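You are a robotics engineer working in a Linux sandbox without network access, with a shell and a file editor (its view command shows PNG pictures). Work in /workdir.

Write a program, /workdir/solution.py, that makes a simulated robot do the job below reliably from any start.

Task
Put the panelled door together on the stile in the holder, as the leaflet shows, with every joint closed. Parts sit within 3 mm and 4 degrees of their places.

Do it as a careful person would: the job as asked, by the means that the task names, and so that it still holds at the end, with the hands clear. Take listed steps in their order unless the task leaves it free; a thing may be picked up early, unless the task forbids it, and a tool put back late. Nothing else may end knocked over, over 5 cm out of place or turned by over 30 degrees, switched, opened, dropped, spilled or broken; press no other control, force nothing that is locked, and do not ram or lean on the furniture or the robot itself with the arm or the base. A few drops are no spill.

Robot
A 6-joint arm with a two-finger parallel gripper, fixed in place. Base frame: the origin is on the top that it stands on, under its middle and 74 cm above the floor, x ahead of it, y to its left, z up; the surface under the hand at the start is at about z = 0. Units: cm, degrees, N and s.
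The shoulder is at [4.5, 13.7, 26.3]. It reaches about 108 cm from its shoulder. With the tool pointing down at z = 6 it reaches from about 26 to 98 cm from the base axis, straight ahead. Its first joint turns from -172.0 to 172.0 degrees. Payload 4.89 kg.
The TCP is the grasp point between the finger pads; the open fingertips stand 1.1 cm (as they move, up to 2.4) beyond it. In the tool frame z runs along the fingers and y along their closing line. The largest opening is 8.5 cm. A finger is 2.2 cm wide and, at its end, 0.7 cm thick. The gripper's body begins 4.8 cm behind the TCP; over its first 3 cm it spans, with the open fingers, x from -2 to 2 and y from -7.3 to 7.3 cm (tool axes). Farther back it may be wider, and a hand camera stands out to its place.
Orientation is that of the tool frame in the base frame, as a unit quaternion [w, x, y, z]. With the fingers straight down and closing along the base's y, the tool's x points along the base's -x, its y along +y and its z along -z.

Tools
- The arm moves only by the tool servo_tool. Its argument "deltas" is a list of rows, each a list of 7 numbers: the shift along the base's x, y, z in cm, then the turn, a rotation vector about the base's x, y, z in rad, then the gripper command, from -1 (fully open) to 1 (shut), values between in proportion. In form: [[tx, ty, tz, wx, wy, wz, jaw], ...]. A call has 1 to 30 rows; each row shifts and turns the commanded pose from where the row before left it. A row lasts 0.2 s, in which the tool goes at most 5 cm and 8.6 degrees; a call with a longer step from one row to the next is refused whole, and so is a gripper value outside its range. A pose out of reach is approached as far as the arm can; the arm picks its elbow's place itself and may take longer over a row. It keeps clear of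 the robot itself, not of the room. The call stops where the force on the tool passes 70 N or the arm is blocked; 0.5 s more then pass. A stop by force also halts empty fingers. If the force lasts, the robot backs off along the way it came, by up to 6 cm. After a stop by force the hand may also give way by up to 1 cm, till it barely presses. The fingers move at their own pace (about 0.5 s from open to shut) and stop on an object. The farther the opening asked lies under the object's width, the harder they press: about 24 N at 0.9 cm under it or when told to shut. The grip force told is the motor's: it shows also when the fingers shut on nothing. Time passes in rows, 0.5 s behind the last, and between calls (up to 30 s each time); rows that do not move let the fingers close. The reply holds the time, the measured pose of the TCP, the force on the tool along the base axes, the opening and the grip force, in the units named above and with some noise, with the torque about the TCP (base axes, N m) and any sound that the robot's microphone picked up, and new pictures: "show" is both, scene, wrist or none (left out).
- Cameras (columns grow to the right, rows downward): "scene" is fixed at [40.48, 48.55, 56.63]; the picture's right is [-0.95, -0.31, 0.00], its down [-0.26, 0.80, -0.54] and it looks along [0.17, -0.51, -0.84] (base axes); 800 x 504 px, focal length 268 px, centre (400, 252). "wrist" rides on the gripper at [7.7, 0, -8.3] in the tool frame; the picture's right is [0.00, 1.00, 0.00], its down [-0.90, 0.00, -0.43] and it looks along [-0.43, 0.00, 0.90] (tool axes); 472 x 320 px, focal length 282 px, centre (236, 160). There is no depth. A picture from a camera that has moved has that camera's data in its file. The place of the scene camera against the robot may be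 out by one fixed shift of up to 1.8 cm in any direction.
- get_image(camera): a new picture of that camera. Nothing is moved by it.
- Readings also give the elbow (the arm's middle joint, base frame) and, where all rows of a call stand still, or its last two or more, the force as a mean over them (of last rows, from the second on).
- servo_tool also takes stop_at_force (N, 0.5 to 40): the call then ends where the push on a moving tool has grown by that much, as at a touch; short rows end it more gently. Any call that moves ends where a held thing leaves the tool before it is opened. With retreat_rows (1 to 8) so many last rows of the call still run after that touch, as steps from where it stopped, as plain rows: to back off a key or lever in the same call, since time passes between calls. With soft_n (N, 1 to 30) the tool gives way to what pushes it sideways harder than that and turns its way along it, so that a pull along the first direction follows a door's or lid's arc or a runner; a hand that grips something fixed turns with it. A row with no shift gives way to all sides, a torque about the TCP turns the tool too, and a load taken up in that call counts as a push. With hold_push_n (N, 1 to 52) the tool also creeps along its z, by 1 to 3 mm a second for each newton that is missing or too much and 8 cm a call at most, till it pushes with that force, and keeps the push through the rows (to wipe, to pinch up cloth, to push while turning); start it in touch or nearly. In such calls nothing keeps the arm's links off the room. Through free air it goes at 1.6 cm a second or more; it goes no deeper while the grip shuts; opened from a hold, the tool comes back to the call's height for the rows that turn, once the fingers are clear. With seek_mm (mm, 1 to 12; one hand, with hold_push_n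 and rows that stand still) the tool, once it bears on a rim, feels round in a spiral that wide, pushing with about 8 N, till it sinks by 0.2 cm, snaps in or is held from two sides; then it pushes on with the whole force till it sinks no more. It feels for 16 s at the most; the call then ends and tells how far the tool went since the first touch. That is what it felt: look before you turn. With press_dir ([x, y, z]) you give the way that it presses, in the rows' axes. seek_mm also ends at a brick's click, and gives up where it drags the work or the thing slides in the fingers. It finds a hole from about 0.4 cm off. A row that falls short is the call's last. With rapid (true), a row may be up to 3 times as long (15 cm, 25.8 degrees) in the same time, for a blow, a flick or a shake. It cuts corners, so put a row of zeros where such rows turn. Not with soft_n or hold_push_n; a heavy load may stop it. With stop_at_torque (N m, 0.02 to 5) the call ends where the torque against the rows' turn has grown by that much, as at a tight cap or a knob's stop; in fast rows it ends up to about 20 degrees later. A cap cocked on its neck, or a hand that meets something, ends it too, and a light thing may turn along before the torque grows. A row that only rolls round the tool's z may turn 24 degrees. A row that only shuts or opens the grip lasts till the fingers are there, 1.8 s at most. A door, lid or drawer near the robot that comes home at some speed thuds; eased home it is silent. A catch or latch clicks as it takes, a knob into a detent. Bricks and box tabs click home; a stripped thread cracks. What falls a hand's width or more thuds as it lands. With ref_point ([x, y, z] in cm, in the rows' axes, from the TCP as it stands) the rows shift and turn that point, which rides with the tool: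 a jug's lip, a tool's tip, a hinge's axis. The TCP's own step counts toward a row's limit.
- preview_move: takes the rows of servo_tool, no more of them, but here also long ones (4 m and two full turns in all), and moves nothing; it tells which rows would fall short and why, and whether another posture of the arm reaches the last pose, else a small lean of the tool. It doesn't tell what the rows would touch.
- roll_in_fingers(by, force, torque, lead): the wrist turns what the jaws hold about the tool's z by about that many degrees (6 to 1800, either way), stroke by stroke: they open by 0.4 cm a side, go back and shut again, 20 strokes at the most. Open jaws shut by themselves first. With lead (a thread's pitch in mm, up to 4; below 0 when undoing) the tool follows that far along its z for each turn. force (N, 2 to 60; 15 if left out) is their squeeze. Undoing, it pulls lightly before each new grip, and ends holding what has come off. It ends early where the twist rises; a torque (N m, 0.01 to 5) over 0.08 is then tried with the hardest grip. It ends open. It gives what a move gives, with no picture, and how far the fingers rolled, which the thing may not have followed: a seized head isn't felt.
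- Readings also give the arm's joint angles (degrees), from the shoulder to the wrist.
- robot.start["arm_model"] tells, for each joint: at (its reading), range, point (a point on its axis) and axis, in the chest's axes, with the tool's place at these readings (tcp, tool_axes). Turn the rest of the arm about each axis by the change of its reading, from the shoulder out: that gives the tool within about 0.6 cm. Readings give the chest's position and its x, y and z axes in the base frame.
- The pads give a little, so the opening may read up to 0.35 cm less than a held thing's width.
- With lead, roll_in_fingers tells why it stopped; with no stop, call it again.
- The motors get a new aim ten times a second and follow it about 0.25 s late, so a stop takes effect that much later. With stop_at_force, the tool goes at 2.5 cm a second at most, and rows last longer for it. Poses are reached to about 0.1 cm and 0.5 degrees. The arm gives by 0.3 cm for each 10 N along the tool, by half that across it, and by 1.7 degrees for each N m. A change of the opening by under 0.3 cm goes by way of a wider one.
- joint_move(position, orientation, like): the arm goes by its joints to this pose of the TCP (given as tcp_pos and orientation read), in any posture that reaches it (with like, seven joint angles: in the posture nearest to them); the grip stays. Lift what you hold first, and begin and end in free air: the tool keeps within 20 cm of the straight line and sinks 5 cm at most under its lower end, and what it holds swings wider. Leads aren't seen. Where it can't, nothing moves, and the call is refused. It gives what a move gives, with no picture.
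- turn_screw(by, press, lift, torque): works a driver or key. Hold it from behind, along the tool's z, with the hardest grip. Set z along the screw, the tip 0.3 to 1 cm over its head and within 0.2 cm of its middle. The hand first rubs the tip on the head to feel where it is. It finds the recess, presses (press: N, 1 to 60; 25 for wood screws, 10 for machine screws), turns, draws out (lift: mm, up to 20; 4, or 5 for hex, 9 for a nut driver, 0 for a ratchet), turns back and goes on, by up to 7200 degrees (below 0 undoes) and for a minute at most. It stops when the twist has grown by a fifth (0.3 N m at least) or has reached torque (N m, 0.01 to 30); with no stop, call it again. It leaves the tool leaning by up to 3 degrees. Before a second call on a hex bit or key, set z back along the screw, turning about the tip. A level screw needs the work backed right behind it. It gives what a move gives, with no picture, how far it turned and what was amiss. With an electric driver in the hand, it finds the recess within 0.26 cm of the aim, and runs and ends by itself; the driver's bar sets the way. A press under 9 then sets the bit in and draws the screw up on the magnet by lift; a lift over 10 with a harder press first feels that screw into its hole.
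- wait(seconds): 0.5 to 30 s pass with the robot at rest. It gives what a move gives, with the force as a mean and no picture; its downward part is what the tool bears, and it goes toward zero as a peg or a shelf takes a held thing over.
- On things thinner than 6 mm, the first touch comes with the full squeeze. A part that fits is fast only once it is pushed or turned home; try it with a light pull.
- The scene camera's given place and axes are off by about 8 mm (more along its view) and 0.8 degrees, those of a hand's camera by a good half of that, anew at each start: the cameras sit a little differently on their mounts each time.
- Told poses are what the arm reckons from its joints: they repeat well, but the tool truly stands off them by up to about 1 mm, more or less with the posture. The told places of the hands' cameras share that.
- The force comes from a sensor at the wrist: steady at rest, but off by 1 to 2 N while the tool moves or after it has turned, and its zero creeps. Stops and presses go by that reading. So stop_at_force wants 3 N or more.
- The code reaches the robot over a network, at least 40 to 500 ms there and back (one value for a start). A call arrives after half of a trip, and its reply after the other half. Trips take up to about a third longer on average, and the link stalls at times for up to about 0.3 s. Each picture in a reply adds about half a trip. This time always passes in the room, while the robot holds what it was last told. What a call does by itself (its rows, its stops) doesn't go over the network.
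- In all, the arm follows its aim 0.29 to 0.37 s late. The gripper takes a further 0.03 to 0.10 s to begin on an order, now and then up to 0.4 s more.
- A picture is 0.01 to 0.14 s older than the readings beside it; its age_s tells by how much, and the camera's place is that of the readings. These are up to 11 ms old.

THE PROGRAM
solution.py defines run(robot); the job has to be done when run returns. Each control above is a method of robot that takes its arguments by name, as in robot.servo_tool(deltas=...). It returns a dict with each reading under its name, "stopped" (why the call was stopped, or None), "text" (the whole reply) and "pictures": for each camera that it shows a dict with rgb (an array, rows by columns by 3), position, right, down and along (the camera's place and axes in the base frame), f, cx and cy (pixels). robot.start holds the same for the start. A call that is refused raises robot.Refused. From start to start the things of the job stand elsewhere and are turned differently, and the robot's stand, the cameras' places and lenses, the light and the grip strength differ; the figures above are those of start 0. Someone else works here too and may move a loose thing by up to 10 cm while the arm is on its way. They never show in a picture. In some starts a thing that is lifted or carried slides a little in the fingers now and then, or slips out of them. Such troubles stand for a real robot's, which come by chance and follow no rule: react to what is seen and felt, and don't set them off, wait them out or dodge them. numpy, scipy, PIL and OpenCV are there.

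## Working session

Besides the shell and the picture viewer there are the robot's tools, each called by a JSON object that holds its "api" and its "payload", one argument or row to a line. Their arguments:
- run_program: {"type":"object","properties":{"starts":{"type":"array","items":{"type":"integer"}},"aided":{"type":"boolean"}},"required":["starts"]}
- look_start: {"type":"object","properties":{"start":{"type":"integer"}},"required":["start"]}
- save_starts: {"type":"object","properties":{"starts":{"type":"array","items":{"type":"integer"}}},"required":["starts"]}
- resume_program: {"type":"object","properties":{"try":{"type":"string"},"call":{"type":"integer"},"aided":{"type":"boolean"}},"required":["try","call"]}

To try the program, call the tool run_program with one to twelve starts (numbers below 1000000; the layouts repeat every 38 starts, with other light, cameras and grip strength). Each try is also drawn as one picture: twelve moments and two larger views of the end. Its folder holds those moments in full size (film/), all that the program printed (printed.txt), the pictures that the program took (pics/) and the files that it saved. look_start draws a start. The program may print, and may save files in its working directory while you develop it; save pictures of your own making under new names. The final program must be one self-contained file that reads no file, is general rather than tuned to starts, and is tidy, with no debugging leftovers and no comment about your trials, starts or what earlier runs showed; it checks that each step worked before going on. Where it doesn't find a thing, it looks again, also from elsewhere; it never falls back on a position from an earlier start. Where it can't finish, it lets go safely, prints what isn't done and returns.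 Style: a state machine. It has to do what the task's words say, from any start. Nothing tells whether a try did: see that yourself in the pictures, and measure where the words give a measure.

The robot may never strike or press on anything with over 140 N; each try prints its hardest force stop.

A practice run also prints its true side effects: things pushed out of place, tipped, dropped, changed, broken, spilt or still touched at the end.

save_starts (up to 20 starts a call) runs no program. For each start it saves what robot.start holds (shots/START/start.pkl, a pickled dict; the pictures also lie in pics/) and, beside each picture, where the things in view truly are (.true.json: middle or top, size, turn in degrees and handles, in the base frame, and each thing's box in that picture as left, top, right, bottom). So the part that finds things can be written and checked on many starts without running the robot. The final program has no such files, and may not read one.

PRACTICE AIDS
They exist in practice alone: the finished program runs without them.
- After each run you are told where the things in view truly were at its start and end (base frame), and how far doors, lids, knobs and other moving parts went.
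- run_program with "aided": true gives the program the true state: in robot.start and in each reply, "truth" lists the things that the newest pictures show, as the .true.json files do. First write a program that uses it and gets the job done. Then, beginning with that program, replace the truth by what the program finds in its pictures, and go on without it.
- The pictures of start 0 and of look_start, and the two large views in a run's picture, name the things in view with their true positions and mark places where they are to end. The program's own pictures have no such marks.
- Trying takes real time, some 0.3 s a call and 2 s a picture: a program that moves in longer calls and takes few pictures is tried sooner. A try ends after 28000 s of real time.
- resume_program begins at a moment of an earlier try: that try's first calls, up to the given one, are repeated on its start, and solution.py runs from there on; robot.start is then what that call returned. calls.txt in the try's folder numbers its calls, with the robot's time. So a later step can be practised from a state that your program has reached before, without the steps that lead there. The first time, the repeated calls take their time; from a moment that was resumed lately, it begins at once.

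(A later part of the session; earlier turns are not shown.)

```bash
cd /workdir && cat src/a_head.py src/b_parts.py src/g_bench.py
```

```text
"""Puts a panelled door together on the stile in the holder.

The order is the leaflet's: stile, twin-grooved rail, end rails, panels, closing stile.
Lengths are in cm, angles in degrees and forces in N; a pose is a 4 x 4 matrix in the base frame.
"""
import collections
import contextlib
import copy
import itertools
from dataclasses import dataclass, field

import cv2
import numpy as np
from scipy.ndimage import gaussian_filter1d
from scipy.optimize import least_squares
from scipy.spatial import KDTree
from scipy.spatial.transform import Rotation


class Trouble(Exception):
    """A step did not work; the state machine decides what follows."""


# ---------------------------------------------------------------------------------------------
# Geometry
# ---------------------------------------------------------------------------------------------

EX, EY, UP = np.eye(3)


def unit(v):
    return np.asarray(v, float) / np.linalg.norm(v, axis=-1, keepdims=True)


def level(v):
    """The horizontal direction of a vector."""
    return unit([v[0], v[1], 0.0])


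def heading(degrees):
    return np.array([np.cos(np.radians(degrees)), np.sin(np.radians(degrees)), 0.0])


def to_and_fro(step, count):
    """0, +step, -step, +2 step, -2 step and so on."""
    return [0.0] + [side * step * n for n in range(1, count + 1) for side in (1, -1)]


def rotation(axis, degrees):
    """The rotation matrix (or matrices, for many angles) about an axis."""
    return Rotation.from_rotvec(np.multiply.outer(np.radians(degrees), unit(axis))).as_matrix()


def pose(axes=np.eye(3), place=(0, 0, 0)):
    result = np.eye(4)
    result[:3, :3], result[:3, 3] = axes, place
    return result


def axes_from(z, x):
    """Axes with the given z, and x as near to the given one as it can be."""
    z = unit(z)
    x = unit(x - z * np.dot(x, z))
    return np.column_stack([x, np.cross(z, x), z])


def apply(frame, points):
    return np.asarray(points, float) @ frame[:3, :3].T + frame[:3, 3]


def inverse(frame):
    return pose(frame[:3, :3].T, -frame[:3, :3].T @ frame[:3, 3])


def shifted(frame, by):
    return pose(frame[:3, :3], frame[:3, 3] + by)


def turned(frame, axis, degrees, about):
    turn = rotation(axis, degrees)
    return pose(turn @ frame[:3, :3], about + turn @ (frame[:3, 3] - about))


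def stepped(frame, step):
    """A pose after a shift and a turn about its own origin, both given in the base axes; or many of each."""
    result = np.array(frame, float)
    result[..., :3, :3] = Rotation.from_rotvec(step[..., 3:]).as_matrix() @ frame[..., :3, :3]
    result[..., :3, 3] += step[..., :3]
    return result


def step_between(start, end):
    turn = Rotation.from_matrix(end[:3, :3] @ start[:3, :3].T).as_rotvec()
    return np.r_[end[:3, 3] - start[:3, 3], turn]


def remoteness(start, end):
    """A measure of the way between two poses, in which 4 degrees count as much as 1 cm."""
    return np.linalg.norm(step_between(start, end) * [1, 1, 1, 14, 14, 14])


def upright(frame):
    """A pose's axes, turned by the least that makes one of them vertical."""
    index = np.abs(frame[2, :3]).argmax()
    tilt = np.cross(frame[:3, index] * np.sign(frame[2, index]), UP)
    return rotation(tilt + 1e-12 * EX, np.degrees(np.arcsin(np.linalg.norm(tilt)))) @ frame[:3, :3]


@dataclass
class Box:
    pose: np.ndarray
    half: np.ndarray
    padding: float = 0.0

    def placed(self, frame):
        return Box(frame @ self.pose, self.half, self.padding)

    def distance(self, points):
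        """Signed distance of points from the box."""
        outside = np.abs(apply(inverse(self.pose), points)) - self.half
        return np.linalg.norm(np.maximum(outside, 0), axis=-1) + np.minimum(outside.max(-1), 0) - self.padding

    def hides(self, points, eye):
        """Which of the lines of sight from the eye to the points pass through the box."""
        to_box = inverse(self.pose)
        start = apply(to_box, eye)
        ray = apply(to_box, points) - start
        ray = np.where(np.abs(ray) < 1e-9, 1e-9, ray)
        a, b = (-self.half - start) / ray, (self.half - start) / ray
        enter, leave = np.minimum(a, b).max(-1), np.maximum(a, b).min(-1)
        return (enter < leave) & (leave > 0) & (enter < 0.995)

    def spheres(self):
        """Rows of (x, y, z, radius) that fill the box."""
        radius = self.half.min()
        spans = [np.linspace(-h, h, 1 + int(np.ceil(h - 1e-6))) for h in self.half - radius]
        centres = apply(self.pose, list(itertools.product(*spans)))
        return np.c_[centres, np.full(len(centres), radius)]


def box(centre, half, padding=0.0):
    return Box(pose(place=centre), np.array(half, float), padding)


# ---------------------------------------------------------------------------------------------
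# The parts. In a part's own frame x runs along the stiles, y through the door and z up the rails.
# ---------------------------------------------------------------------------------------------

GROOVE_DEPTH, MIDDLE_MORTISE, END_MORTISE, PANEL_HEIGHT = 0.8, 3.5, 15.5, 13.5
EDGE = np.dtype([("point", float, 3), ("outward", float, 3), ("facing", float, 3), ("side", int)])


def outline(centre, u, v, hole=False, sides=(0, 1, 2, 3)):
    """Sample points on the sides (+u, -u, +v, -v) of a rectangle that faces along u x v.

    "outward" leads from the light side of an edge to its dark side: off a face, or into a hole.
    """
    result = []
    for side in sides:
        across, along = [(u, v), (-u, v), (v, u), (-v, u)][side]
        length = np.linalg.norm(along)
        reach = max(1 - 0.4 / length, 0.3)
        samples = np.zeros(int(np.clip(5 * length, 4, 36)), EDGE)
        samples["point"] = centre + across + np.outer(np.linspace(-reach, reach, len(samples)), along)
        samples["outward"] = unit(-across if hole else across)
        samples["facing"] = unit(np.cross(u, v))
        result.append(samples)
    return result


class Shape:
    """A rigid thing: the boxes that it fills and the edges by which it is recognised."""

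    def __init__(self, name, boxes, sides):
        self.name, self.boxes = name, boxes
        self.filling = np.vstack([part.spheres() for part in boxes] or [np.zeros((0, 4))])
        self.edges = np.concatenate(sides)
        self.edges["side"] = np.repeat(np.arange(len(sides)), [len(side) for side in sides])

    def at(self, frame):
        return [part.placed(frame) for part in self.boxes]


def rail_shape():
    sides = []
    for face in (1, -1):
        sides += outline(face * EY, 6 * UP, 2 * face * EX) + outline(2 * face * EX, face * EY, 6 * UP)
        for end in (1, -1):
            sides += outline(0.33 * face * EY + 7.2 * end * UP, 0.8 * end * UP, 1.2 * face * end * EX, sides=(0, 2, 3))
    return Shape("rail", [box([0, 0, 0], [2, 1, 6]), box([0, 0, 0], [1.2, 0.33, 8])], sides)


def stile_shape():
    sides = outline(EY, 2 * UP, 17.5 * EX) + outline(-EY, 17.5 * EX, 2 * UP)
    sides += outline(2 * UP, 17.5 * EX, EY) + outline(-2 * UP, EY, 17.5 * EX)
    sides += outline(2 * UP, 16.72 * EX, 0.36 * EY, hole=True)
    sides += outline((2 - GROOVE_DEPTH) * UP + MIDDLE_MORTISE * EX, 1.22 * EX, 0.36 * EY, hole=True, sides=(0, 1))
    return Shape("stile", [box([0, 0, 0], [17.5, 1, 2])], sides)


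def panel_shape(name, half_width):
    sides = outline(6.75 * UP, half_width * EX, 0.25 * EY)
    for face in (1, -1):
        sides += outline(0.25 * face * EY + UP, 5.7 * UP, half_width * face * EX, sides=(2, 3))
    return Shape(name, [box([0, 0, 0], [half_width, 0.2, 6.7]), box([0, 0, 0], [half_width - 2, 0.7, 4.7])], sides)


def finger_shape():
    """The dark pads of the open fingers, in the tool frame."""
    sides = []
    for side in (1, -1):
        sides += outline(np.array([0, 4.26 * side, -0.5]), 1.6 * UP, -1.1 * side * EX, True, (0, 2 + (side < 0)))
        sides += outline(np.array([0, 4.39 * side, -0.5]), 1.6 * UP, -1.1 * side * EX, True, (2 + (side > 0),))
    return Shape("fingers", [], sides)


RAIL, STILE, FINGERS = rail_shape(), stile_shape(), finger_shape()
LONG_PANEL, SHORT_PANEL = panel_shape("long panel", 8.2), panel_shape("short panel", 4.7)
PANELS = (LONG_PANEL, SHORT_PANEL)
RACK, PANEL_IN_RACK = box([0, 0, 1.6], [6, 7.5, 1.6]), 8.55
LEAFLET_PAGE = pose(rotation(EX, -27), [0, -2.9, 13.25])
LEAFLET = [Box(LEAFLET_PAGE, np.array([21.5, 1, 15.3])),
           Box(pose(rotation(EX, 12.5), [0, 6.7, 13.25]), np.array([21.5, 1, 14]))]
HOLDER_TOP, SEAT = 3.0, 3.2
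HOLDER_RIM = outline(HOLDER_TOP * UP, 20 * EX, 3.6 * EY)
HOLDER = Shape("holder", [box([0, 0, 1.5], [20, 3.6, 1.5])], HOLDER_RIM)
EMPTY_HOLDER = Shape("empty holder", HOLDER.boxes,
                     HOLDER_RIM + outline(HOLDER_TOP * UP, 17.55 * EX, 1.06 * EY, hole=True))
FILLED_HOLDER = Shape("holder with its stile", HOLDER.boxes + STILE.at(pose(place=SEAT * UP)),
                      HOLDER_RIM + outline((SEAT + 2) * UP, 16.72 * EX, 0.36 * EY, hole=True))


# ---------------------------------------------------------------------------------------------
# What is known about the bench
# ---------------------------------------------------------------------------------------------

HALF_TURN = {name: pose(rotation(axis, 180)) for name, axis in zip("xyz", np.eye(3))}
KIT = {STILE: 2, RAIL: 3, LONG_PANEL: 1, SHORT_PANEL: 1}
BENCH_TOP = (65, 40)
BACKSTOP_GAP = 0.6


@dataclass(eq=False)
class Part:
    """A rail's grooves are noted by side (+1 or -1 along its x); a part is "read" once its frame is certain,
    and "askew" if it leans or lies on something."""
    shape: Shape
    pose: np.ndarray
    askew: bool = False
    read: bool = False
    grooves: dict = field(default_factory=dict)

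    @property
    def place(self):
        return self.pose[:3, 3]

    @property
    def boxes(self):
        return self.shape.at(self.pose)

    @property
    def up(self):
        """The direction in the part's own frame, along one of its axes, that points most nearly upward."""
        return np.round(upright(self.pose)[2])

    @property
    def lies_flat(self):
        return bool(self.up[1])

    @property
    def half_height(self):
        return max(np.abs(self.up) @ solid.half for solid in self.shape.boxes)


class Bench:
    """The holder's frame has x along the holder and y toward the robot's side; the door's x points to the short panel."""

    def __init__(self):
        self.holder = self.door = self.leaflet = self.rack = None
        self.loose = []
        self.fitted = {}
        self.surveyed = False

    def set_holder(self, frame):
        facing_robot = np.dot(frame[:2, 1], frame[:2, 3]) < 0
        self.holder = frame if facing_robot else frame @ HALF_TURN["z"]

    def point(self, *places):
        return apply(self.holder, places)

    def carries(self, points, margin=0.0):
        """Which of the points are over the bench top."""
        return (np.abs(apply(inverse(self.holder), points)[..., :2]) < np.subtract(BENCH_TOP, margin)).all(-1)

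    def loose_of(self, shape):
        return [part for part in self.loose if part.shape is shape]

    def missing(self, shape):
        """Whether a part of this shape has yet to be found."""
        return sum(part.shape is shape for part in [*self.loose, *self.fitted.values()]) < KIT[shape]

    def solids(self, without=None):
        """The boxes of everything that has been found on the bench."""
        boxes = HOLDER.at(self.holder)
        for part in [*self.loose, *self.fitted.values()]:
            boxes += part.boxes if part is not without else []
        if self.rack is not None:
            boxes.append(RACK.placed(self.rack))
        if self.leaflet is not None:
            boxes += [board.placed(self.leaflet) for board in LEAFLET]
        return boxes

    def gaps(self, part, frames):
        """How far each sphere of a part would be from all other things, and from the bench's edge, in each pose."""
        frames, spheres = np.asarray(frames), part.shape.filling
        points = spheres[:, :3] @ frames[:, :3, :3].transpose(0, 2, 1) + frames[:, None, :3, 3]
        to_edge = (BENCH_TOP - np.abs(apply(inverse(self.holder), points)[..., :2])).min(-1)
        return np.min([to_edge] + [solid.distance(points) for solid in self.solids(part) + STAND], axis=0) - spheres[:, 3]

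    def room(self, part):
        return self.gaps(part, [part.pose]).min()

    def resting(self, part, place, turn=0):
        """The pose of a part that rests on the bench at a place, the same way up as now."""
        return pose(rotation(UP, turn) @ upright(part.pose), [*place[:2], self.holder[2, 3] + part.half_height])

    def free_spots(self, part, room, turn):
        """Poses in which a part would rest with so much room round it, turned by up to so much; the nearest first."""
        trials = np.random.default_rng(0).uniform((-50, -32, -turn), (50, 32, turn), (1500, 3))
        spots = np.array([self.resting(part, apply(self.holder, [x, y, 0]), angle) for x, y, angle in trials])
        return sorted(spots[self.gaps(part, spots).min(1) > room], key=lambda spot: np.linalg.norm(spot[:3, 3] - part.place))

    def can_slide(self, part, start, end):
        """Whether a part can slide straight from one pose to another without running into anything."""
        overlap = np.maximum(0.2 - self.gaps(part, [start] + between(start, end, 1.5)), 0).sum(1)
        return (overlap <= 1.3 * np.minimum.accumulate(overlap) + 0.1).all()

    def backstops(self, panel):
        """Poses in which a flat panel has its lower edge just before a side of the holder or of the rack."""
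        spots = []
        for block, angle in itertools.product([*HOLDER.at(self.holder), RACK.placed(self.rack)], range(0, 360, 90)):
            out, aside = heading(angle), heading(angle + 90)
            reach = np.abs(aside) @ block.half - 4
            for shift in np.linspace(-reach, reach, max(1 + int(reach), 0)):
                place = (np.abs(out) @ block.half + PANEL_HEIGHT / 2 + BACKSTOP_GAP) * out + shift * aside
                spots.append(block.pose @ pose(axes_from(out, aside), place + (0.7 - block.half[2]) * UP))
        return [spot for spot, gaps in zip(spots, self.gaps(panel, spots)) if gaps.min() > 0.2]

    def obstacles(self, without=None):
        """What the arm keeps off: the bench, the things on it, and the unseen room behind them."""
        boxes = [box([0, 0, -50], [300, 300, 50])]
        if self.holder is None:
            return boxes
        unseen = [box([0, -89, 0], [300, 50, 300])]
        if self.leaflet is None:
            unseen.append(box([0, -28, 0], [70, 20, 27]))
        if not self.surveyed:
            unseen.append(box([0, 0, 0], [70, 40, 16]))
        return boxes + self.solids(without) + [space.placed(self.holder) for space in unseen]
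```

```bash
cd /workdir && cat src/f_find.py src/i_survey.py
```

```text
# ---------------------------------------------------------------------------------------------
# Finding things in pictures
# ---------------------------------------------------------------------------------------------

FLAT = rotation(EX, 90)
LIES = {  # shape: (half size of the upper face, its height, the part's possible axes) for each way to lie
    STILE: [((17.5, 2), 2, [FLAT]), ((17.5, 1), 4, [np.eye(3), rotation(EX, 180)])],
    RAIL: [((6, 2), 2, [rotation(UP, 90) @ FLAT]), ((6, 1), 4, [rotation(EY, -90)])],
}


def calibrate(views, tools, shape, frame):
    """How the wrist camera truly sits, and the holder's pose, from views of the holder and the open fingers."""
    riding, fingers = [view.relative_to(tool) for view, tool in zip(views, tools)], np.eye(4)
    for span in (1.1, 0.5):
        fingers = vote(riding, FINGERS, fingers, span * np.eye(6)[:3], reach=int(45 * span))
    mount = inverse(fingers @ riding[0].told) @ riding[0].told
    for reach in (14, 7, 3, 2, 2):
        for view in views + riding:
            view.camera = view.told @ mount
        holder = [Match(view, shape, frame, reach) for view in views]
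        pads = [(Match(view, FINGERS, np.eye(4), min(reach, 3)), np.eye(4)) for view in riding]

        def errors(x):
            camera, moved = stepped(mount, x[:6]), stepped(frame, np.r_[x[6:9], 0, 0, x[9]])
            pairs = [(match, moved) for match in holder] + pads
            return np.concatenate([m.errors(at, m.view.told @ camera) for m, at in pairs] + [x])

        x = least_squares(errors, np.zeros(10), loss="cauchy", f_scale=reach / 5, max_nfev=15).x
        mount, frame = stepped(mount, x[:6]), stepped(frame, np.r_[x[6:9], 0, 0, x[9]])
    return mount, frame


def best_first(found):
    return [thing for _, thing in sorted(found, key=lambda item: -item[0])]


def find_lying(view, shape, screens):
    """Poses of the parts of one shape that lie on the bench, the best borne out first."""
    found = []
    for half, height, ways in LIES[shape]:
        for score, top in find_rectangles(view, half, height, view.on_plane(view.centre, 0), 42):
            if score > 0.42 and all(solid.distance(top[:3, 3] - UP) > 0 for solid in screens):
                asides = (0, 0.7, -0.7, 1.4, -1.4) if half[1] < 2 else (0,)
                guesses = [top @ pose(axes, [0, aside, -height / 2]) for axes in ways for aside in asides]
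                fits = [fit([view], shape, guess, reaches=(4, 2, 2), screens=screens) for guess in guesses]
                found += [(support + 0.03 * sides, frame) for frame, support, sides in fits if support > 0.8 and sides >= 4]
    return best_first(found)


def guess_leaning(views, shape, bench):
    """Rough poses of raised parts, each with the eye that saw it; those where the bench should be bare come first."""
    guesses = []
    for view, (half, height, ways), tone in itertools.product(views, LIES[shape], (lightness, warmth)):
        for score, top in find_rectangles(view, half, height + 2, view.on_plane(view.centre, 0), 36, 10, tone=tone):
            behind = view.on_plane(view.project(apply(top, np.outer(np.linspace(-half[0], half[0], 9), EX))), 0)
            bare = view.shows(behind, bench.solids()).mean()
            if bench.carries(behind, 3).mean() > 0.5:
                guesses += [(score + 0.3 * bare, (top @ pose(axes, -height / 2 * UP), view.eye)) for axes in ways]
    return [(guess, eye) for guess, eye in best_first(guesses) if bench.room(Part(shape, guess)) > -1.3]


def find_leaning(views, shape, bench):
    """Poses of parts of one shape that lie anyhow, as on top of something, the best borne out first."""
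    maps = [(view, np.where(view.open_pixels(()), lightness(view.rgb), np.nan)) for view in views]
    tried, found = [], []
    for guess, eye in guess_leaning(views, shape, bench):
        seeing = [pair for pair in maps if pair[0].frames(guess[:3, 3], 25)]
        if len(seeing) < 2 or len(tried) > 29 or any(remoteness(guess, other) < 2 for other in tried):
            continue
        tried.append(guess)
        edges = shape.edges[shape.edges["facing"] @ guess[2, :3] > 0.7][::2]
        spans = np.diag([1.5, 1.5, 0, 0.35, 0.35, 0.1])
        spans[2, :3] = 2.5 * unit(eye - guess[:3, 3])
        frame, _ = search(seeing, lambda inside, outside: np.tanh(4 * (inside - outside)), edges, guess, spans)
        frame, support, sides = fit([view for view, _ in seeing], shape, frame, np.eye(6), (3, 2, 2), bench.solids())
        debug("leaning", shape.name, len(seeing), support, frame[:3, 3], frame[2, :3], sides)
        if support > 0.7 and sides >= 4:
            found.append((support + 0.02 * sides, frame))
    return best_first(found)


def tints(view, percentile):
    """The red, green and blue of a picture as multiples of its usual colour."""
    rgb = cv2.GaussianBlur(view.rgb, (0, 0), 1) + 4
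    return np.moveaxis(rgb / np.percentile(rgb[::4, ::4], percentile, axis=(0, 1)), -1, 0)


def walnut(view):
    red, green, _ = tints(view, 50)
    return (red > 1.26 * green) & (green < 1.0) & (red > 0.25)


def paper(view):
    red, _, blue = tints(view, 40)
    return (blue > 1.45) & (blue > 0.85 * red)


def find_board(maps, half, start, spans, count=6000):
    """The pose of a thin rectangle that covers just the ones of the maps, and how well it does."""
    edges = np.concatenate(outline(np.zeros(3), half[0] * EX, half[2] * UP))[2::4]
    return search(maps, lambda inside, outside: 1.5 * inside - 0.5 - 0.6 * (outside == 1), edges, start, spans, count)


def walnut_places(views, screens, height, allowed):
    """The middles of the patches of walnut colour that the screens do not explain, the largest first."""
    points = np.zeros((0, 3))
    for view in views:
        mask = (walnut(view) & view.open_pixels(screens)).astype(np.uint8)
        mask = cv2.morphologyEx(mask, cv2.MORPH_OPEN, np.ones((5, 5)))
        points = np.vstack([points, view.on_plane(np.argwhere(mask[::6, ::6])[:, ::-1] * 6, height)])
    points, places = points[allowed(points)], []
    while len(places) < 3 and len(points) > 5:
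        crowd = max(KDTree(points).query_ball_point(points, 12), key=len)
        if len(crowd) > 5:
            places.append(points[crowd].mean(0))
        points = np.delete(points, crowd, axis=0)
    return places


def find_racked(views, shape, rack, screens):
    """The pose of a panel that stands in the rack, or None."""
    maps = [(view, 1.0 * (walnut(view) & view.open_pixels(screens))) for view in views]
    frame, score = find_board(maps, shape.boxes[0].half, shifted(rack, PANEL_IN_RACK * UP), ON_TABLE * [9, 9, 0, 0, 0, 1.6])
    frame = vote(views, shape, frame, ON_TABLE * [1.2, 1.2, 0, 0, 0, 0.15], lit=False)
    frame, support, sides = fit(views, shape, frame, reaches=(2, 1.5), lit=False)
    debug("panel", shape.name, score, support, sides)
    return frame if score > 0.3 and support > 0.55 and sides >= 3 else None


def find_fallen(views, shape, place, screens):
    """The pose of a panel that lies or leans near a place, or None."""
    maps = [(view, np.where(view.open_pixels(screens), walnut(view), np.where(walnut(view), 0.5, np.nan)))
            for view in views if view.frames(place, 30)]
    if len(maps) < 2:
        return None
    frame, score = find_board(maps, shape.boxes[0].half, pose(FLAT, place + 2 * UP), np.diag([4, 4, 4, 0.7, 0.7, 1.6]), 20000)
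    debug("fallen", shape.name, len(maps), score, frame[:3, 3], frame[2, :3])
    return frame if score > 0.3 and frame[2, 3] > -0.5 else None


def shows_groove(view, frame, outward, along, screens):
    """Whether a part's narrow face is banded by a groove; None if the picture leaves it in doubt."""
    across, offsets = np.cross(outward, along), np.r_[-0.65, np.linspace(-0.3, 0.3, 7), 0.65]
    line = 2 * outward + np.outer(np.linspace(-5, 5, 25), along)
    line = line[view.shows(apply(frame, line - 0.8 * across), screens) & view.shows(apply(frame, line + 0.8 * across), screens)]
    if len(line) < 10:
        return None
    light = np.array([np.median(lightness(view.colours(apply(frame, line + offset * across)))) for offset in offsets])
    banding = np.ptp(light - np.interp(offsets, offsets[[0, -1]], light[[0, -1]]))
    debug("groove", frame[:3, 3], len(line), banding)
    return None if 0.17 < banding < 0.33 else bool(banding > 0.25)


def mortise_side(view, frame):
    """Above 0 if a stile's middle mortise shows as a dark patch at +x in its groove, below 0 if at -x."""
    eye = apply(inverse(frame), view.eye)

    def light(start, end):
        x = np.linspace(start, end, 12)
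        x += (eye[0] - x) * GROOVE_DEPTH / (eye[2] - 2 + GROOVE_DEPTH)
        mouth = [(at, y * np.sign(eye[1]), 2) for at in x for y in (0, 0.1, 0.2)]
        return lightness(view.colours(apply(frame, mouth))).mean()

    def darkness(x):
        return min(light(x - 2.3, x - 1.4) - light(x - 1, x), light(x + 1.4, x + 2.3) - light(x, x + 1))

    return darkness(MIDDLE_MORTISE) - darkness(-MIDDLE_MORTISE)


# ---------------------------------------------------------------------------------------------
# Surveying the bench and reading the parts
# ---------------------------------------------------------------------------------------------

PATCHES = [(0, -8), (30, 4), (0, 13), (-30, 4), (44, 18), (44, -8), (14, 26), (-22, 26), (-20, -22), (-44, -14), (-44, 16)]


def corners(x0, x1, y0, y1, z=0.0):
    return [(x, y, z) for x in (x0, x1) for y in (y0, y1)]


def eyes_over(place, heights):
    """Camera places above a point: straight over it first, then more and more to a side."""
    offsets = [np.zeros(3)] + [reach * heading(angle) for reach in (5, 11, 18, 28) for angle in range(0, 360, 60)]
    return [place * [1, 1, 0] + offset + height * UP for offset in offsets for height in heights]


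class Surveyor:
    def __init__(self, hand):
        self.hand, self.arm, self.bench = hand, hand.arm, hand.bench

    def find_holder(self):
        """Finds the holder in the scene picture or, failing that, by turning the hand's camera all round."""
        self.hand.slide(shifted(self.arm.aim, max(40 - self.arm.aim[2, 3], 0) * UP), pace=4)
        lookout = self.arm.aim
        for turn in (None, 0, 65, 130, -65, -130, 180):
            self.bench.holder = None
            if turn is None:
                view = View(self.hand.robot.get_image(camera="scene")["pictures"]["scene"])
            else:
                goal = lookout @ pose(rotation(UP, turn))
                if self.hand.planner().rate(goal)[1][0] < 0:
                    continue
                self.hand.go(goal)
                view = self.hand.picture()
            for score, top in find_rectangles(view, (20, 3.6), HOLDER_TOP, np.zeros(3), 80, count=1, cell=0.5):
                debug("holder", turn, score)
                if score > 0.5 and self.measure_holder(shifted(top, -HOLDER_TOP * UP)):
                    return
        self.bench.holder = None
        raise Trouble("the holder was not found")

    def measure_holder(self, guess):
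        """Confirms the holder from above, and measures it and the wrist camera from several sides."""
        bench = self.bench
        bench.set_holder(guess)
        view = self.hand.look(bench.point(*corners(-25, 25, -10, 10)), eyes_over(guess[:3, 3], (42, 48)))
        found = find_rectangles(view, (20, 3.6), HOLDER_TOP, guess[:3, 3], 15, count=1) if view else []
        if not found or found[0][0] < 0.5:
            return False
        bench.set_holder(shifted(found[0][1], -HOLDER_TOP * UP))
        views, tools, first = [view], [self.arm.tool], self.arm.aim
        for rolls in ((80, 55, -130, 30), (-80, -55, 130, -30)):
            goals = [turned(first, view.camera[:3, 2], roll, view.eye) for roll in rolls]
            goals = [goal for goal, room in zip(goals, self.hand.planner().rate(goals)[1]) if room > 1.5]
            if goals:
                self.hand.go(goals[0])
                views.append(self.hand.picture())
                tools.append(self.arm.tool)
        for aside in bench.point((-28, 2, 0), (-10, 22, 0), (14, 20, 0), (28, 2, 0)):
            view = self.hand.look(bench.point(*corners(-21, 21, -5, 5, HOLDER_TOP)), eyes_over(aside, (36, 44)))
            if view:
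                views.append(view)
                tools.append(self.arm.tool)
        self.hand.mount, frame = calibrate(views, tools, HOLDER, bench.holder)
        bench.set_holder(frame)
        empty, filled = (fit(views, shape, frame, reaches=(2,))[1] for shape in (EMPTY_HOLDER, FILLED_HOLDER))
        debug("calibrated", len(views), frame[:3, 3], empty, filled, step_between(np.eye(4), self.hand.mount))
        if filled > empty:
            bench.fitted["first stile"] = Part(STILE, shifted(frame, SEAT * UP))
        return max(empty, filled) > 0.75

    def find_leaflet(self):
        """Looks along the back of the bench for the leaflet, which the arm has to keep off."""
        bench = self.bench
        for x in (22, -22, 0, 40, -40):
            points = bench.point(*corners(x - 24, x + 24, -32, -24), *corners(x - 24, x + 24, -32, -24, 27))
            view = self.hand.look(points, eyes_over(bench.point([0.6 * x, 12, 0])[0], (48, 55)))
            if view:
                behind = bench.holder @ pose(rotation(UP, 180), [x, -24, 0])
                page, score = find_board([(view, 1.0 * paper(view))], [21, 0, 14.85], behind @ LEAFLET_PAGE,
                                         ON_TABLE * [22, 22, 0, 0, 0, 0.5])
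                debug("leaflet", page[:3, 3], score)
                if score > 0.45:
                    bench.leaflet = page @ inverse(LEAFLET_PAGE)
                    return

    def survey(self):
        """Looks over the bench patch by patch, till all loose parts are found."""
        bench, views = self.bench, []
        before = bench.loose
        if bench.rack is not None:
            self.look_in_rack()
        bench.loose, bench.surveyed = [part for part in bench.loose if part not in before], False
        for count, (x, y) in enumerate(PATCHES, 1):
            view = self.hand.look(bench.point(*corners(x - 26, x + 26, y - 14, y + 14)),
                                  eyes_over(bench.point([x * 0.8, max(y, 0), 0])[0], (50, 55)))
            if view:
                views.append(view)
                self.note_lying(view, before)
            if count >= 4:
                self.note_panels(views)
                bench.loose = [part for part in bench.loose if part.shape in PANELS or self.agree(views, part)]
                if not any(bench.missing(shape) for shape in KIT):
                    break
        for shape in filter(bench.missing, LIES):
            self.note([self.as_fallen(shape, frame) for frame in find_leaning(views, shape, bench)])
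        debug("parts", *[(part.shape.name, part.place.round(1).tolist()) for part in bench.loose])
        bench.surveyed = True

    def note(self, parts):
        """Adds parts that are still missing, if there is room for them where they seem to be."""
        for part in parts:
            if self.bench.missing(part.shape) and self.bench.room(part) > -0.7:
                self.bench.loose.append(part)

    def as_fallen(self, shape, frame):
        """The part that was seen in this pose: it rests on the bench, or is askew if it is higher than that."""
        resting = self.bench.resting(Part(shape, frame), frame[:3, 3])
        return Part(shape, frame, askew=True) if frame[2, 3] > resting[2, 3] + 0.5 else Part(shape, resting)

    def note_lying(self, view, before):
        """Adds the lying parts that a picture shows; one that has not moved keeps what was read of it."""
        for shape in filter(self.bench.missing, LIES):
            for frame in find_lying(view, shape, self.bench.solids()):
                frame[2, 3] += self.bench.holder[2, 3]
                core = apply(frame, shape.boxes[0].spheres()[:, :3])
                same = [part for part in before if part.shape is shape and part.boxes[0].distance(core).max() < -0.7]
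                self.note(same[:1] or [Part(shape, frame)])

    def agree(self, views, part):
        """Whether all the pictures together bear out a part that was found in one of them."""
        support = fit(views, part.shape, part.pose, reaches=(3, 2), screens=self.bench.solids(part))[1]
        debug("agree", part.shape.name, support)
        return support > 0.6

    def note_panels(self, views):
        """Follows up the walnut colour in the pictures: at first it shows the rack, later a panel that has fallen."""
        bench = self.bench
        if bench.rack is None:
            for place in walnut_places(views, bench.solids(), PANEL_IN_RACK, lambda points: bench.carries(points, (10, 18))):
                bench.rack = pose(bench.holder[:3, :3], [*place[:2], bench.holder[2, 3]])
                if self.look_in_rack():
                    return
                bench.rack = None
            return
        for shape in filter(bench.missing, PANELS):
            for place in walnut_places(views, bench.solids(), 1, bench.carries):
                frame = find_fallen(views, shape, place, bench.solids())
                if frame is not None:
                    self.note([self.as_fallen(shape, frame)])

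    def look_in_rack(self):
        """Looks down into the rack, where the panels show apart from each other. Returns whether any are there."""
        bench, views = self.bench, []
        bench.loose = [part for part in bench.loose if part.shape in LIES or part.lies_flat or part.askew]
        known = len(bench.loose)
        for asides in ((5, -5), (8, -8)):
            if any(bench.missing(shape) for shape in PANELS):
                views += filter(None, [self.hand.look(apply(bench.rack, corners(-9, 9, -6, 6, 15)),
                                                      eyes_over(apply(bench.rack, aside * EY), (41, 46))) for aside in asides])
            for shape in filter(bench.missing, PANELS if views else ()):
                frame = find_racked(views, shape, bench.rack, [solid for part in bench.loose[known:] for solid in part.boxes])
                bench.loose += [] if frame is None else [Part(shape, frame)]
        if len(bench.loose) == known + 2:
            bench.rack[:2, 3] = (bench.loose[-1].place + bench.loose[-2].place)[:2] / 2
        return len(bench.loose) > known

    def look_at(self, part, points, eyes):
        """A picture of a part, which must still be where it was; None if the camera cannot get there."""
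        view = self.hand.look(apply(part.pose, points), eyes)
        if view is not None:
            self.hand.confirm(part, view)
        return view

    def is_grooved(self, rail, side):
        """Whether an edge of a rail has a groove; None if it cannot be seen."""
        normal, length, screens = side * rail.pose[:3, 0], rail.pose[:3, 2], self.bench.solids(rail)
        if normal[2] < -0.5:
            return None
        points = np.array([2.05 * side * EX + z * UP for z in np.linspace(-4.5, 4.5, 7)])
        low = apply(rail.pose, points) - 0.8 * UP * rail.lies_flat
        for slopes in np.radians([(45, 38), (30, 52)]) * rail.lies_flat:
            eyes = [rail.place + distance * (np.sin(slope) * normal + np.cos(slope) * UP) + aside * length
                    for slope in slopes for aside in (0, 8, -8) for distance in (21, 17, 26)]
            eyes = [eye for eye in eyes if not any(solid.hides(low, eye).sum() > 2 for solid in screens)]
            view = self.look_at(rail, points * [1, 1, 1.7], eyes)
            grooved = view and shows_groove(view, rail.pose, side * EX, UP, screens)
            if grooved is not None:
                return grooved
        return None

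    def read_rails(self):
        """Finds out which edges of the loose rails are grooved, and turns their frames so that +x is one of them."""
        rails = self.bench.loose_of(RAIL)
        edges = [(rail, side) for rail in rails for side in (1, -1)]
        edges.sort(key=lambda edge: (edge[1] * np.dot(edge[0].pose[:3, 0], edge[0].place) > 0, np.linalg.norm(edge[0].place)))
        for rail, side in edges:
            self.deduce_grooves(rails)
            if side not in rail.grooves:
                grooved = self.is_grooved(rail, side)
                if grooved is not None:
                    rail.grooves[side] = grooved
        self.deduce_grooves(rails)
        for rail in rails:
            if rail.read and not rail.grooves[1]:
                rail.pose, rail.grooves = rail.pose @ HALF_TURN["y"], {1: True, -1: False}
        return rails

    def deduce_grooves(self, rails):
        """Every rail has a groove, and just one of the three has two."""
        plain = sum(False in rail.grooves.values() for rail in rails)
        twin_known = "middle rail" in self.bench.fitted or any(sum(rail.grooves.values()) == 2 for rail in rails)
        for rail in rails:
            if len(rail.grooves) == 1:
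                (side, grooved), = rail.grooves.items()
                if not grooved or twin_known or plain == 2:
                    rail.grooves[-side] = not (grooved and twin_known)
            rail.read = len(rail.grooves) == 2

    def read_stile(self, stile):
        """Finds out which way round a stile is, then measures it in a picture that shows both its ends."""
        stile.read = stile.read or self.orient_stile(stile)
        ends = [(x, y, z) for x in (-19, 19) for y in (-1, 1) for z in (-2, 2)]
        self.look_at(stile, ends, eyes_over(stile.place, (31, 36, 44)))

    def orient_stile(self, stile):
        """Turns a stile's frame so that the groove is at +z and the middle mortise at +x. Returns whether it could."""
        if np.dot(stile.pose[:3, 2], self.bench.holder[:3, 1] + UP) < 0:
            stile.pose = stile.pose @ HALF_TURN["y"]
        for _ in range(1 + stile.lies_flat):
            evidence = 0.0
            for slopes in ((20, 26), (16, 30), (24, 33)):
                length, _, normal = stile.pose[:3, :3].T
                slopes = np.radians(slopes) * stile.lies_flat
                eyes = [stile.place + distance * (np.cos(slope) * normal + np.sin(slope) * UP) + aside * length
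                        for slope in slopes for aside in (0, 6, -6, 12, -12) for distance in (24, 20, 30, 38)]
                mouth = apply(stile.pose, [(-5, 0, 2.1), (5, 0, 2.1)])
                eyes = [eye for eye in eyes if not any(s.hides(mouth, eye).any() for s in self.bench.solids(stile))]
                view = self.look_at(stile, [(x, 0, 2) for x in range(-8, 9, 2)], eyes)
                if not (view and shows_groove(view, stile.pose, UP, EX, self.bench.solids(stile))):
                    break
                evidence += mortise_side(view, stile.pose)
                debug("mortise", evidence, stile.pose[:3, 0])
                if abs(evidence) > 0.08:
                    stile.pose = stile.pose if evidence > 0 else stile.pose @ HALF_TURN["z"]
                    return True
            if stile.lies_flat:
                stile.pose = stile.pose @ HALF_TURN["y"]
        return False
```

```bash
cd /workdir && cat src/k_rescue.py src/l_job.py
```

```text
# ---------------------------------------------------------------------------------------------
# Getting at parts that lie badly
# ---------------------------------------------------------------------------------------------

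ANY_GRASP = {RAIL: ((1.75, 0.8), to_and_fro(15, 3), to_and_fro(2.3, 2)),
             STILE: ((1.75, 0.8), to_and_fro(15, 3), to_and_fro(2.6, 3))}
DRAG_GAP, SCOOP_GAP, SCOOP_SLOPE = 7.5, 5.5, 60


def length_of(part):
    return EX if part.shape is STILE else UP


class Rescuer:
    def __init__(self, hand):
        self.hand, self.arm, self.bench = hand, hand.arm, hand.bench

    def relay(self, part, useful=lambda spot: True, roll=0):
        """Takes a rail or stile to an open spot within easy reach; rolled by 45 degrees, it comes to lie flat there.

        Returns whether there was a way to do so.
        """
        def awkwardness(spot):
            pointing = abs(spot[:3, :3] @ length_of(part) @ level(spot[:3, 3]))
            return abs(np.linalg.norm(spot[:2, 3]) - 55) / 10 - 2 * pointing + np.linalg.norm(spot[:3, 3] - part.place) / 30

        grasps = grasps_for(part, *ANY_GRASP[part.shape])
        spots = [spot for spot in self.bench.free_spots(part, 4, 180) if remoteness(spot, part.pose) > 8]
        for spot in sorted(spots, key=awkwardness)[:80]:
            goal = spot @ pose(rotation(length_of(part), roll))
            plan = self.hand.plan_transfer(part, grasps, [goal], (APPROACH, 0))
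            if plan and useful(spot):
                self.hand.take(part, plan)
                self.hand.lay(goal)
                return True
        return False

    def upend(self, stile, goals, stroke):
        """A stile goes into the holder only if it is gripped across its thickness, so a flat one is first stood on
        its end. Returns the Plan to set it from there, or None."""
        hand, leaning = self.hand, ((1.75,), (45, 52, 38), (0,))
        across_width, across_thickness = grasps_for(stile, *leaning), grasps_for(Part(STILE, np.eye(4)), *leaning)
        ends = [self.bench.free_spots(Part(STILE, stile.pose @ pose(rotation(UP, way))), 3, 180) for way in (90, -90)]
        for spot in itertools.islice(itertools.chain(*zip(*ends)), 500):
            first = hand.plan_transfer(stile, across_width, [spot], (APPROACH, 0))
            second = first and hand.plan_transfer(stile, across_thickness, goals, stroke, spot)
            if second:
                hand.take(stile, first)
                hand.lay(spot)
                stile.pose, stile.askew = spot, True
                self.bench.loose.append(stile)
                return second
        return None

    def drag(self, part, goal):
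        """Presses on a part with the fingertips and draws it over the bench. Returns whether there was a way to do so."""
        hand, arm, start = self.hand, self.arm, self.bench.resting(part, part.place)
        if not self.bench.can_slide(part, start, goal):
            return False
        planner, across = hand.planner(DRAG_GAP, without=part), np.cross(part.up, length_of(part))
        way = [shifted(frame, (part.place[2] - start[2, 3]) * UP) for frame in [start] + between(start, goal, 2)]
        way = np.array([shifted(way[0], 5 * UP), *way, goal, shifted(goal, 6 * UP)])
        for lean, ahead in itertools.product(to_and_fro(15, 3), (across, -across)):
            tools = way @ pressing(part.half_height * part.up, part.up, ahead, lean, DRAG_GAP)
            joints, room = planner.rate(tools)
            if room.min() > 0.3 and np.abs(np.diff(joints, axis=0)).max() < 45:
                arm.open_to(DRAG_GAP)
                hand.go(tools[0])
                hand.touch(-7 * UP, 3, pace=0.2)
                arm.wipe(tools[-2], 6)
                arm.line(shifted(arm.aim, 2 * UP), pace=0.5)
                hand.shift(5 * UP)
                return True
        return False

    def drag_clear(self, part):
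        """Draws a part into the open. Returns whether there was a way to do so."""
        spots = [spot for spot in self.bench.free_spots(part, 3, 15) if remoteness(spot, part.pose) > 5]
        return any(self.drag(part, spot) for spot in spots[:80])

    def scoop_way(self, spot, grasp):
        """Tool poses that wedge the lower finger under a panel at a backstop and tilt it up; and the tilted pose."""
        out = spot[:3, 2]
        foot = spot[:3, 3] - (PANEL_HEIGHT / 2 + BACKSTOP_GAP) * out - 0.7 * UP

        def at(radius, slope):
            return foot + radius * heading(slope)[:2] @ [out, UP]

        tilted = pose(axes_from(at(1, SCOOP_SLOPE) - foot, spot[:3, 0]), at(PANEL_HEIGHT / 2 + 0.25, SCOOP_SLOPE))
        last = tilted @ grasp.pose
        tip = apply(last, [-1.1 * np.sign(last[2, 0].round(2)), np.copysign(SCOOP_GAP / 2, -last[2, 1]), fingertip(SCOOP_GAP)])
        tip -= np.dot(tip - foot, spot[:3, 0]) * spot[:3, 0]
        radius = np.linalg.norm(tip - foot)
        arc = np.linspace((PANEL_HEIGHT - 1.2, 1.7), (radius, np.degrees(np.arcsin((tip - foot)[2] / radius))), 40)
        return np.array([shifted(last, at(*place) - tip) for place in [(PANEL_HEIGHT + 4, 1.2), *arc]]), tilted

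    def scoop(self, panel, spot, plan):
        hand, arm, (way, tilted) = self.hand, self.arm, self.scoop_way(spot, plan.grasp)
        arm.open_to(SCOOP_GAP)
        hand.go(shifted(way[0], 5 * UP), plan.taking)
        hand.settle(shifted(way[0], UP))
        hand.touch(-2 * UP, 3, pace=0.06)
        hand.shift(0.03 * UP)
        hand.touch(way[1, :3, 3] - way[0, :3, 3], 12, pace=0.15)
        hand.check(arm.send(between(arm.aim, way[6], 0.2) + list(way[7:])))
        panel.pose = tilted
        hand.grip(panel, plan.grasp)

    def ways_to_scoop(self, panel, goals, stroke):
        """For the nearest backstops: the panel's pose, its pose at the backstop and the Plan to set it from there."""
        planner = self.hand.planner(SCOOP_GAP, without=panel)
        grasps = grasps_for(Part(panel.shape, np.eye(4)), (5,), (0, 8, -8, 15, -15), (0,))
        starts = [panel.pose @ turn for turn in (np.eye(4), *HALF_TURN.values())]
        pairs = [(min(starts, key=lambda start: remoteness(start, spot)), spot) for spot in self.bench.backstops(panel)]
        for start, spot in sorted(pairs, key=lambda pair: remoteness(*pair)):
            for grasp in grasps:
                way, tilted = self.scoop_way(spot, grasp)
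                plan = self.hand.plan_transfer(panel, [grasp], goals, stroke, tilted)
                tools = [shifted(tool, 0.5 * UP) for tool in way[::4]] + [shifted(way[0], 5 * UP)]
                joints, room = planner.rate(tools, plan.taking if plan else 1)
                if plan and room.min() > 0 and np.ptp(joints, axis=0).max() < 90:
                    yield start, spot, plan
                    break

    def raise_panel(self, panel, goals, stroke):
        """A flat panel is too wide for the fingers. If it lies at a backstop, it is tilted up and gripped, and the
        Plan to set it is returned; else it is drawn toward one, if need be by way of an open spot."""
        ways = list(self.ways_to_scoop(panel, goals, stroke))
        for panel.pose, spot, plan in ways:
            debug("backstop", spot[:3, 3], remoteness(panel.pose, spot))
            if remoteness(panel.pose, spot) < 2.8:
                self.scoop(panel, shifted(spot, apply(inverse(spot), panel.place)[0] * spot[:3, 0]), plan)
                return plan
            if self.drag(panel, spot):
                return None
        detours = itertools.product(self.bench.free_spots(panel, 1, 90)[:150], [spot for _, spot, _ in ways[::2]])
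        for via, spot in sorted(detours, key=lambda pair: remoteness(panel.pose, pair[0]) + remoteness(*pair))[:400]:
            if self.bench.can_slide(panel, via, spot) and self.drag(panel, via):
                return None
        if not self.drag_clear(panel):
            raise Trouble(f"the arm cannot get at the {panel.shape.name}")
        return None


# ---------------------------------------------------------------------------------------------
# The job
# ---------------------------------------------------------------------------------------------

ATTEMPTS = 16
HOME = (-0.5, 0.28)  # how far above its place the top of a part may be felt


@dataclass
class Method:
    """How a kind of part is joined."""
    join: callable
    stroke: tuple  # from and to which height above its place it is lowered
    grasps: tuple  # the depths, leans and shifts of its grasps
    press_at: tuple  # where along it the fingertips press it home
    regrip: tuple  # how deep it is gripped again if it stands high, and along which axis it is then worked


@dataclass
class Step:
    """One part of the leaflet, with its place in the door's frame and the half turns that it may have there."""
    name: str
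    shape: Shape
    place: tuple
    turns: str
    method: Method


STILE_LEANS = (0, 15, -15, 30, -30, 38, 45, 52)
RAIL_LEANS = (45, 37, 53, 30, 60, 22, 15, -30, -22, -15)
INTO_HOLDER = Method(Joiner.first_stile, (7, 0), ((1.75,), STILE_LEANS, (0, 2, -2, 5, -5, 8, -8)), (0, 15, -15), (1.5, EX))
INTO_MORTISE = Method(Joiner.rail, (5, 0), ((1.75,), RAIL_LEANS, (0, 2, -2)), (0,), (4, EX))
INTO_GROOVES = Method(Joiner.panel, (18, 0), ((5,), (0, 15, -15, 22, 30), (0, 1.5, -1.5)), (0,), (5, EY))
ONTO_TENONS = Method(Joiner.closing_stile, (5, 2.2), ((1.1,), STILE_LEANS, (-2.5, -5, -8, 7.5)),
                     (MIDDLE_MORTISE, END_MORTISE, -END_MORTISE), (2, EX))
STEPS = [
    Step("first stile", STILE, (0, 0, 0), "-", INTO_HOLDER),
    Step("middle rail", RAIL, (MIDDLE_MORTISE, 0, 8), "-xyz", INTO_MORTISE),
    Step("end rail by the short panel", RAIL, (END_MORTISE, 0, 8), "yz", INTO_MORTISE),
    Step("end rail by the long panel", RAIL, (-END_MORTISE, 0, 8), "-x", INTO_MORTISE),
    Step("long panel", LONG_PANEL, (-6, 0, 7.95), "-z", INTO_GROOVES),
    Step("short panel", SHORT_PANEL, (9.5, 0, 7.95), "-z", INTO_GROOVES),
    Step("closing stile", STILE, (0, 0, 16), "x", ONTO_TENONS),
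]


class Job:
    """A state machine. Each state is a method that returns the next one; Trouble in a state leads to recover.

    find_holder -> survey -> choose -> take -> join -> press -> choose ... -> withdraw
    Parts that lie badly go from choose through rearrange, scoop or upend.
    """

    def __init__(self, robot):
        self.bench = Bench()
        self.hand = Hand(robot, self.bench)
        self.surveyor, self.rescuer = Surveyor(self.hand), Rescuer(self.hand)
        self.step = self.part = self.plan = None
        self.origins = {}
        self.checked = set()
        self.attempts = collections.Counter()

    def run(self):
        state = self.find_holder
        while state:
            debug_state(self, state)
            try:
                state = state()
            except Trouble as trouble:
                print(f"{state.__name__}: {trouble}")
                debug("TROUBLE", trouble)
                state = None if state == self.withdraw else self.again(self.recover)
        left = [step.name for step in STEPS if step.name not in self.checked]
        print(f"Not done: {', '.join(left)}." if left else "The door is together, and every joint was felt closed.")

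    def again(self, state):
        """The given state, unless the next part has taken too many attempts."""
        self.attempts[len(self.bench.fitted)] += 1
        return state if self.attempts[len(self.bench.fitted)] < ATTEMPTS else self.withdraw

    @property
    def goals(self):
        bench = self.bench
        door = shifted(bench.holder @ HALF_TURN["z"], SEAT * UP) if bench.door is None else bench.door
        return [door @ pose(place=self.step.place) @ HALF_TURN.get(turn, np.eye(4)) for turn in self.step.turns]

    def plan_for(self, part, start=None):
        method = self.step.method
        return self.hand.plan_transfer(part, grasps_for(part, *method.grasps), self.goals, method.stroke, start)

    def candidates(self):
        """The loose parts that are, or may be, the one for this step, each read as far as it can be."""
        step, surveyor = self.step, self.surveyor
        if step.shape is RAIL:
            twin = step.name == "middle rail"
            return [rail for rail in surveyor.read_rails() if not rail.read or rail.grooves[-1] == twin]
        if step.shape is STILE:
            stiles = [stile for stile in self.bench.loose_of(STILE) if not stile.lies_flat] or self.bench.loose_of(STILE)
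            for stile in stiles:
                surveyor.read_stile(stile)
            return stiles
        surveyor.look_in_rack()
        return self.bench.loose_of(step.shape)

    def find_holder(self):
        self.surveyor.find_holder()
        self.surveyor.find_leaflet()
        return self.survey

    def survey(self):
        self.surveyor.survey()
        return self.choose

    def choose(self):
        """Picks the next step of the leaflet, the part for it, and the way to get that part."""
        bench = self.bench
        self.step = next((step for step in STEPS if step.name not in self.checked), None)
        self.part = max((part for part in bench.loose if part.askew), key=lambda part: part.place[2], default=None)
        if self.step is None:
            return self.withdraw
        if self.part:
            return self.rearrange
        if self.step.name in bench.fitted:
            return self.press
        parts = self.candidates()
        if not parts:
            return self.feel_for_part
        self.part = min(parts, key=lambda part: (not part.read, np.linalg.norm(part.place)))
        if self.part.shape in PANELS and self.part.lies_flat:
            return self.scoop
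        if self.step is STEPS[0] and self.part.lies_flat and self.part.read:
            return self.upend
        options = [(part, self.plan_for(part)) for part in parts if part.read or part.shape in PANELS]
        options = [(part, plan) for part, plan in options if plan]
        if not options:
            return self.rearrange
        self.part, self.plan = min(options, key=lambda option: option[1].cost)
        return self.take

    def rearrange(self):
        """Moves a part that lies askew, cannot be read or cannot be taken straight to the door."""
        part, rescuer = self.part, self.rescuer
        if part.shape in PANELS:
            moved = part.askew and rescuer.drag_clear(part)
        elif part.shape is STILE and not part.lies_flat and (self.bench.fitted or not (part.read or part.askew)):
            moved = rescuer.relay(part, roll=45)
        else:
            moved = rescuer.relay(part, lambda spot: not part.read or self.plan_for(part, spot)) or rescuer.drag_clear(part)
        if not moved:
            raise Trouble(f"the arm cannot get at the {part.shape.name}")
        return self.again(self.survey)

    def scoop(self):
        self.plan = self.rescuer.raise_panel(self.part, self.goals, self.step.method.stroke)
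        return self.join if self.plan else self.again(self.survey)

    def upend(self):
        for stile in self.bench.loose_of(STILE):
            self.part, self.plan = stile, stile.read and self.rescuer.upend(stile, self.goals, self.step.method.stroke)
            if self.plan:
                return self.take
        if not any(self.rescuer.relay(stile) for stile in self.bench.loose_of(STILE)):
            raise Trouble("the arm cannot get at a stile")
        return self.again(self.survey)

    def feel_for_part(self):
        """A part that is nowhere to be seen may have slipped into its place."""
        step = self.step
        if step.name in self.origins:
            excess = Joiner(self.hand, self.goals[0]).press(step.shape, 0, start=step.method.stroke[0])
            if excess > HOME[0]:
                self.bench.fitted[step.name] = Part(step.shape, shifted(self.goals[0], excess * UP))
                return self.press
        raise Trouble(f"the {step.name} was not found")

    def take(self):
        self.origins[self.step.name] = self.part.pose
        self.hand.take(self.part, self.plan)
        return self.join

    def join(self):
        self.step.method.join(Joiner(self.hand, self.plan.goal, self.plan.setting))
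        self.bench.fitted[self.step.name] = Part(self.step.shape, shifted(self.plan.goal, UP))
        return self.press

    def press(self):
        """Presses the set part home, and feels by its height that its joints are closed."""
        bench, step, goal = self.bench, self.step, self.goals[0]
        joiner, (first, *others), (depth, axis) = Joiner(self.hand, goal), step.method.press_at, step.method.regrip
        for side in (1, -1, 1, -1, 0):
            excess = joiner.press(step.shape, first)
            if excess < HOME[0]:
                del bench.fitted[step.name]
                raise Trouble(f"the {step.name} is not in its place")
            if excess < HOME[1] and all(HOME[0] < joiner.press(step.shape, x) < HOME[1] for x in others):
                bench.fitted[step.name].pose = goal
                return self.accept
            if side and excess >= HOME[1]:
                joiner.work_home(excess, depth, side * goal[:3, :3] @ axis)
        raise Trouble(f"the {step.name} does not go home")

    def accept(self):
        """Ticks off a step. The first stile, as it is seen in the holder, gives the places of all other parts."""
        if self.step is STEPS[0]:
            stile = self.bench.fitted[self.step.name]
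            self.surveyor.read_stile(stile)
            if not stile.read:
                raise Trouble("the stile in the holder cannot be read")
            self.bench.door = stile.pose
        self.checked.add(self.step.name)
        self.hand.tried.clear()
        return self.choose

    def put_back(self):
        """Lifts the held part clear of the door and lays it where it came from, or in the open."""
        hand, part = self.hand, self.hand.held
        hand.arm.relax()
        clear = self.goals[0][2, 3] + self.step.method.stroke[0] + 2
        hand.arm.line(shifted(hand.arm.aim, max(clear - hand.carried[2, 3], 1) * UP), pace=0.5)
        hand.check(None)
        origin = self.origins[self.step.name] if part.shape in PANELS else part.pose
        hand.lay(next(iter(self.bench.free_spots(part, 3, 15)), origin) if part.askew else origin)

    def recover(self):
        """Frees the hand, and looks over the bench again."""
        hand, arm = self.hand, self.hand.arm
        if hand.held:
            self.put_back()
        elif arm.jaw > -1:
            arm.open_to(arm.gap + 1)
            arm.line(arm.aim @ pose(place=-6 * UP), pace=1.0)
        return self.survey if self.bench.holder is not None else self.find_holder

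    def withdraw(self):
        """Sets down whatever is still held, and takes the hand up and away."""
        hand = self.hand
        if hand.held:
            with contextlib.suppress(Trouble):
                self.put_back()
        if hand.held:
            hand.touch(-hand.carried[2, 3] * UP, 5, pace=0.3)
            hand.release()
        hand.arm.open_to(max(hand.arm.gap + 1, 3))
        hand.arm.line(shifted(hand.arm.aim, np.clip(40 - hand.arm.aim[2, 3], 0, 15) * UP))


def run(robot):
    Job(robot).run()
```

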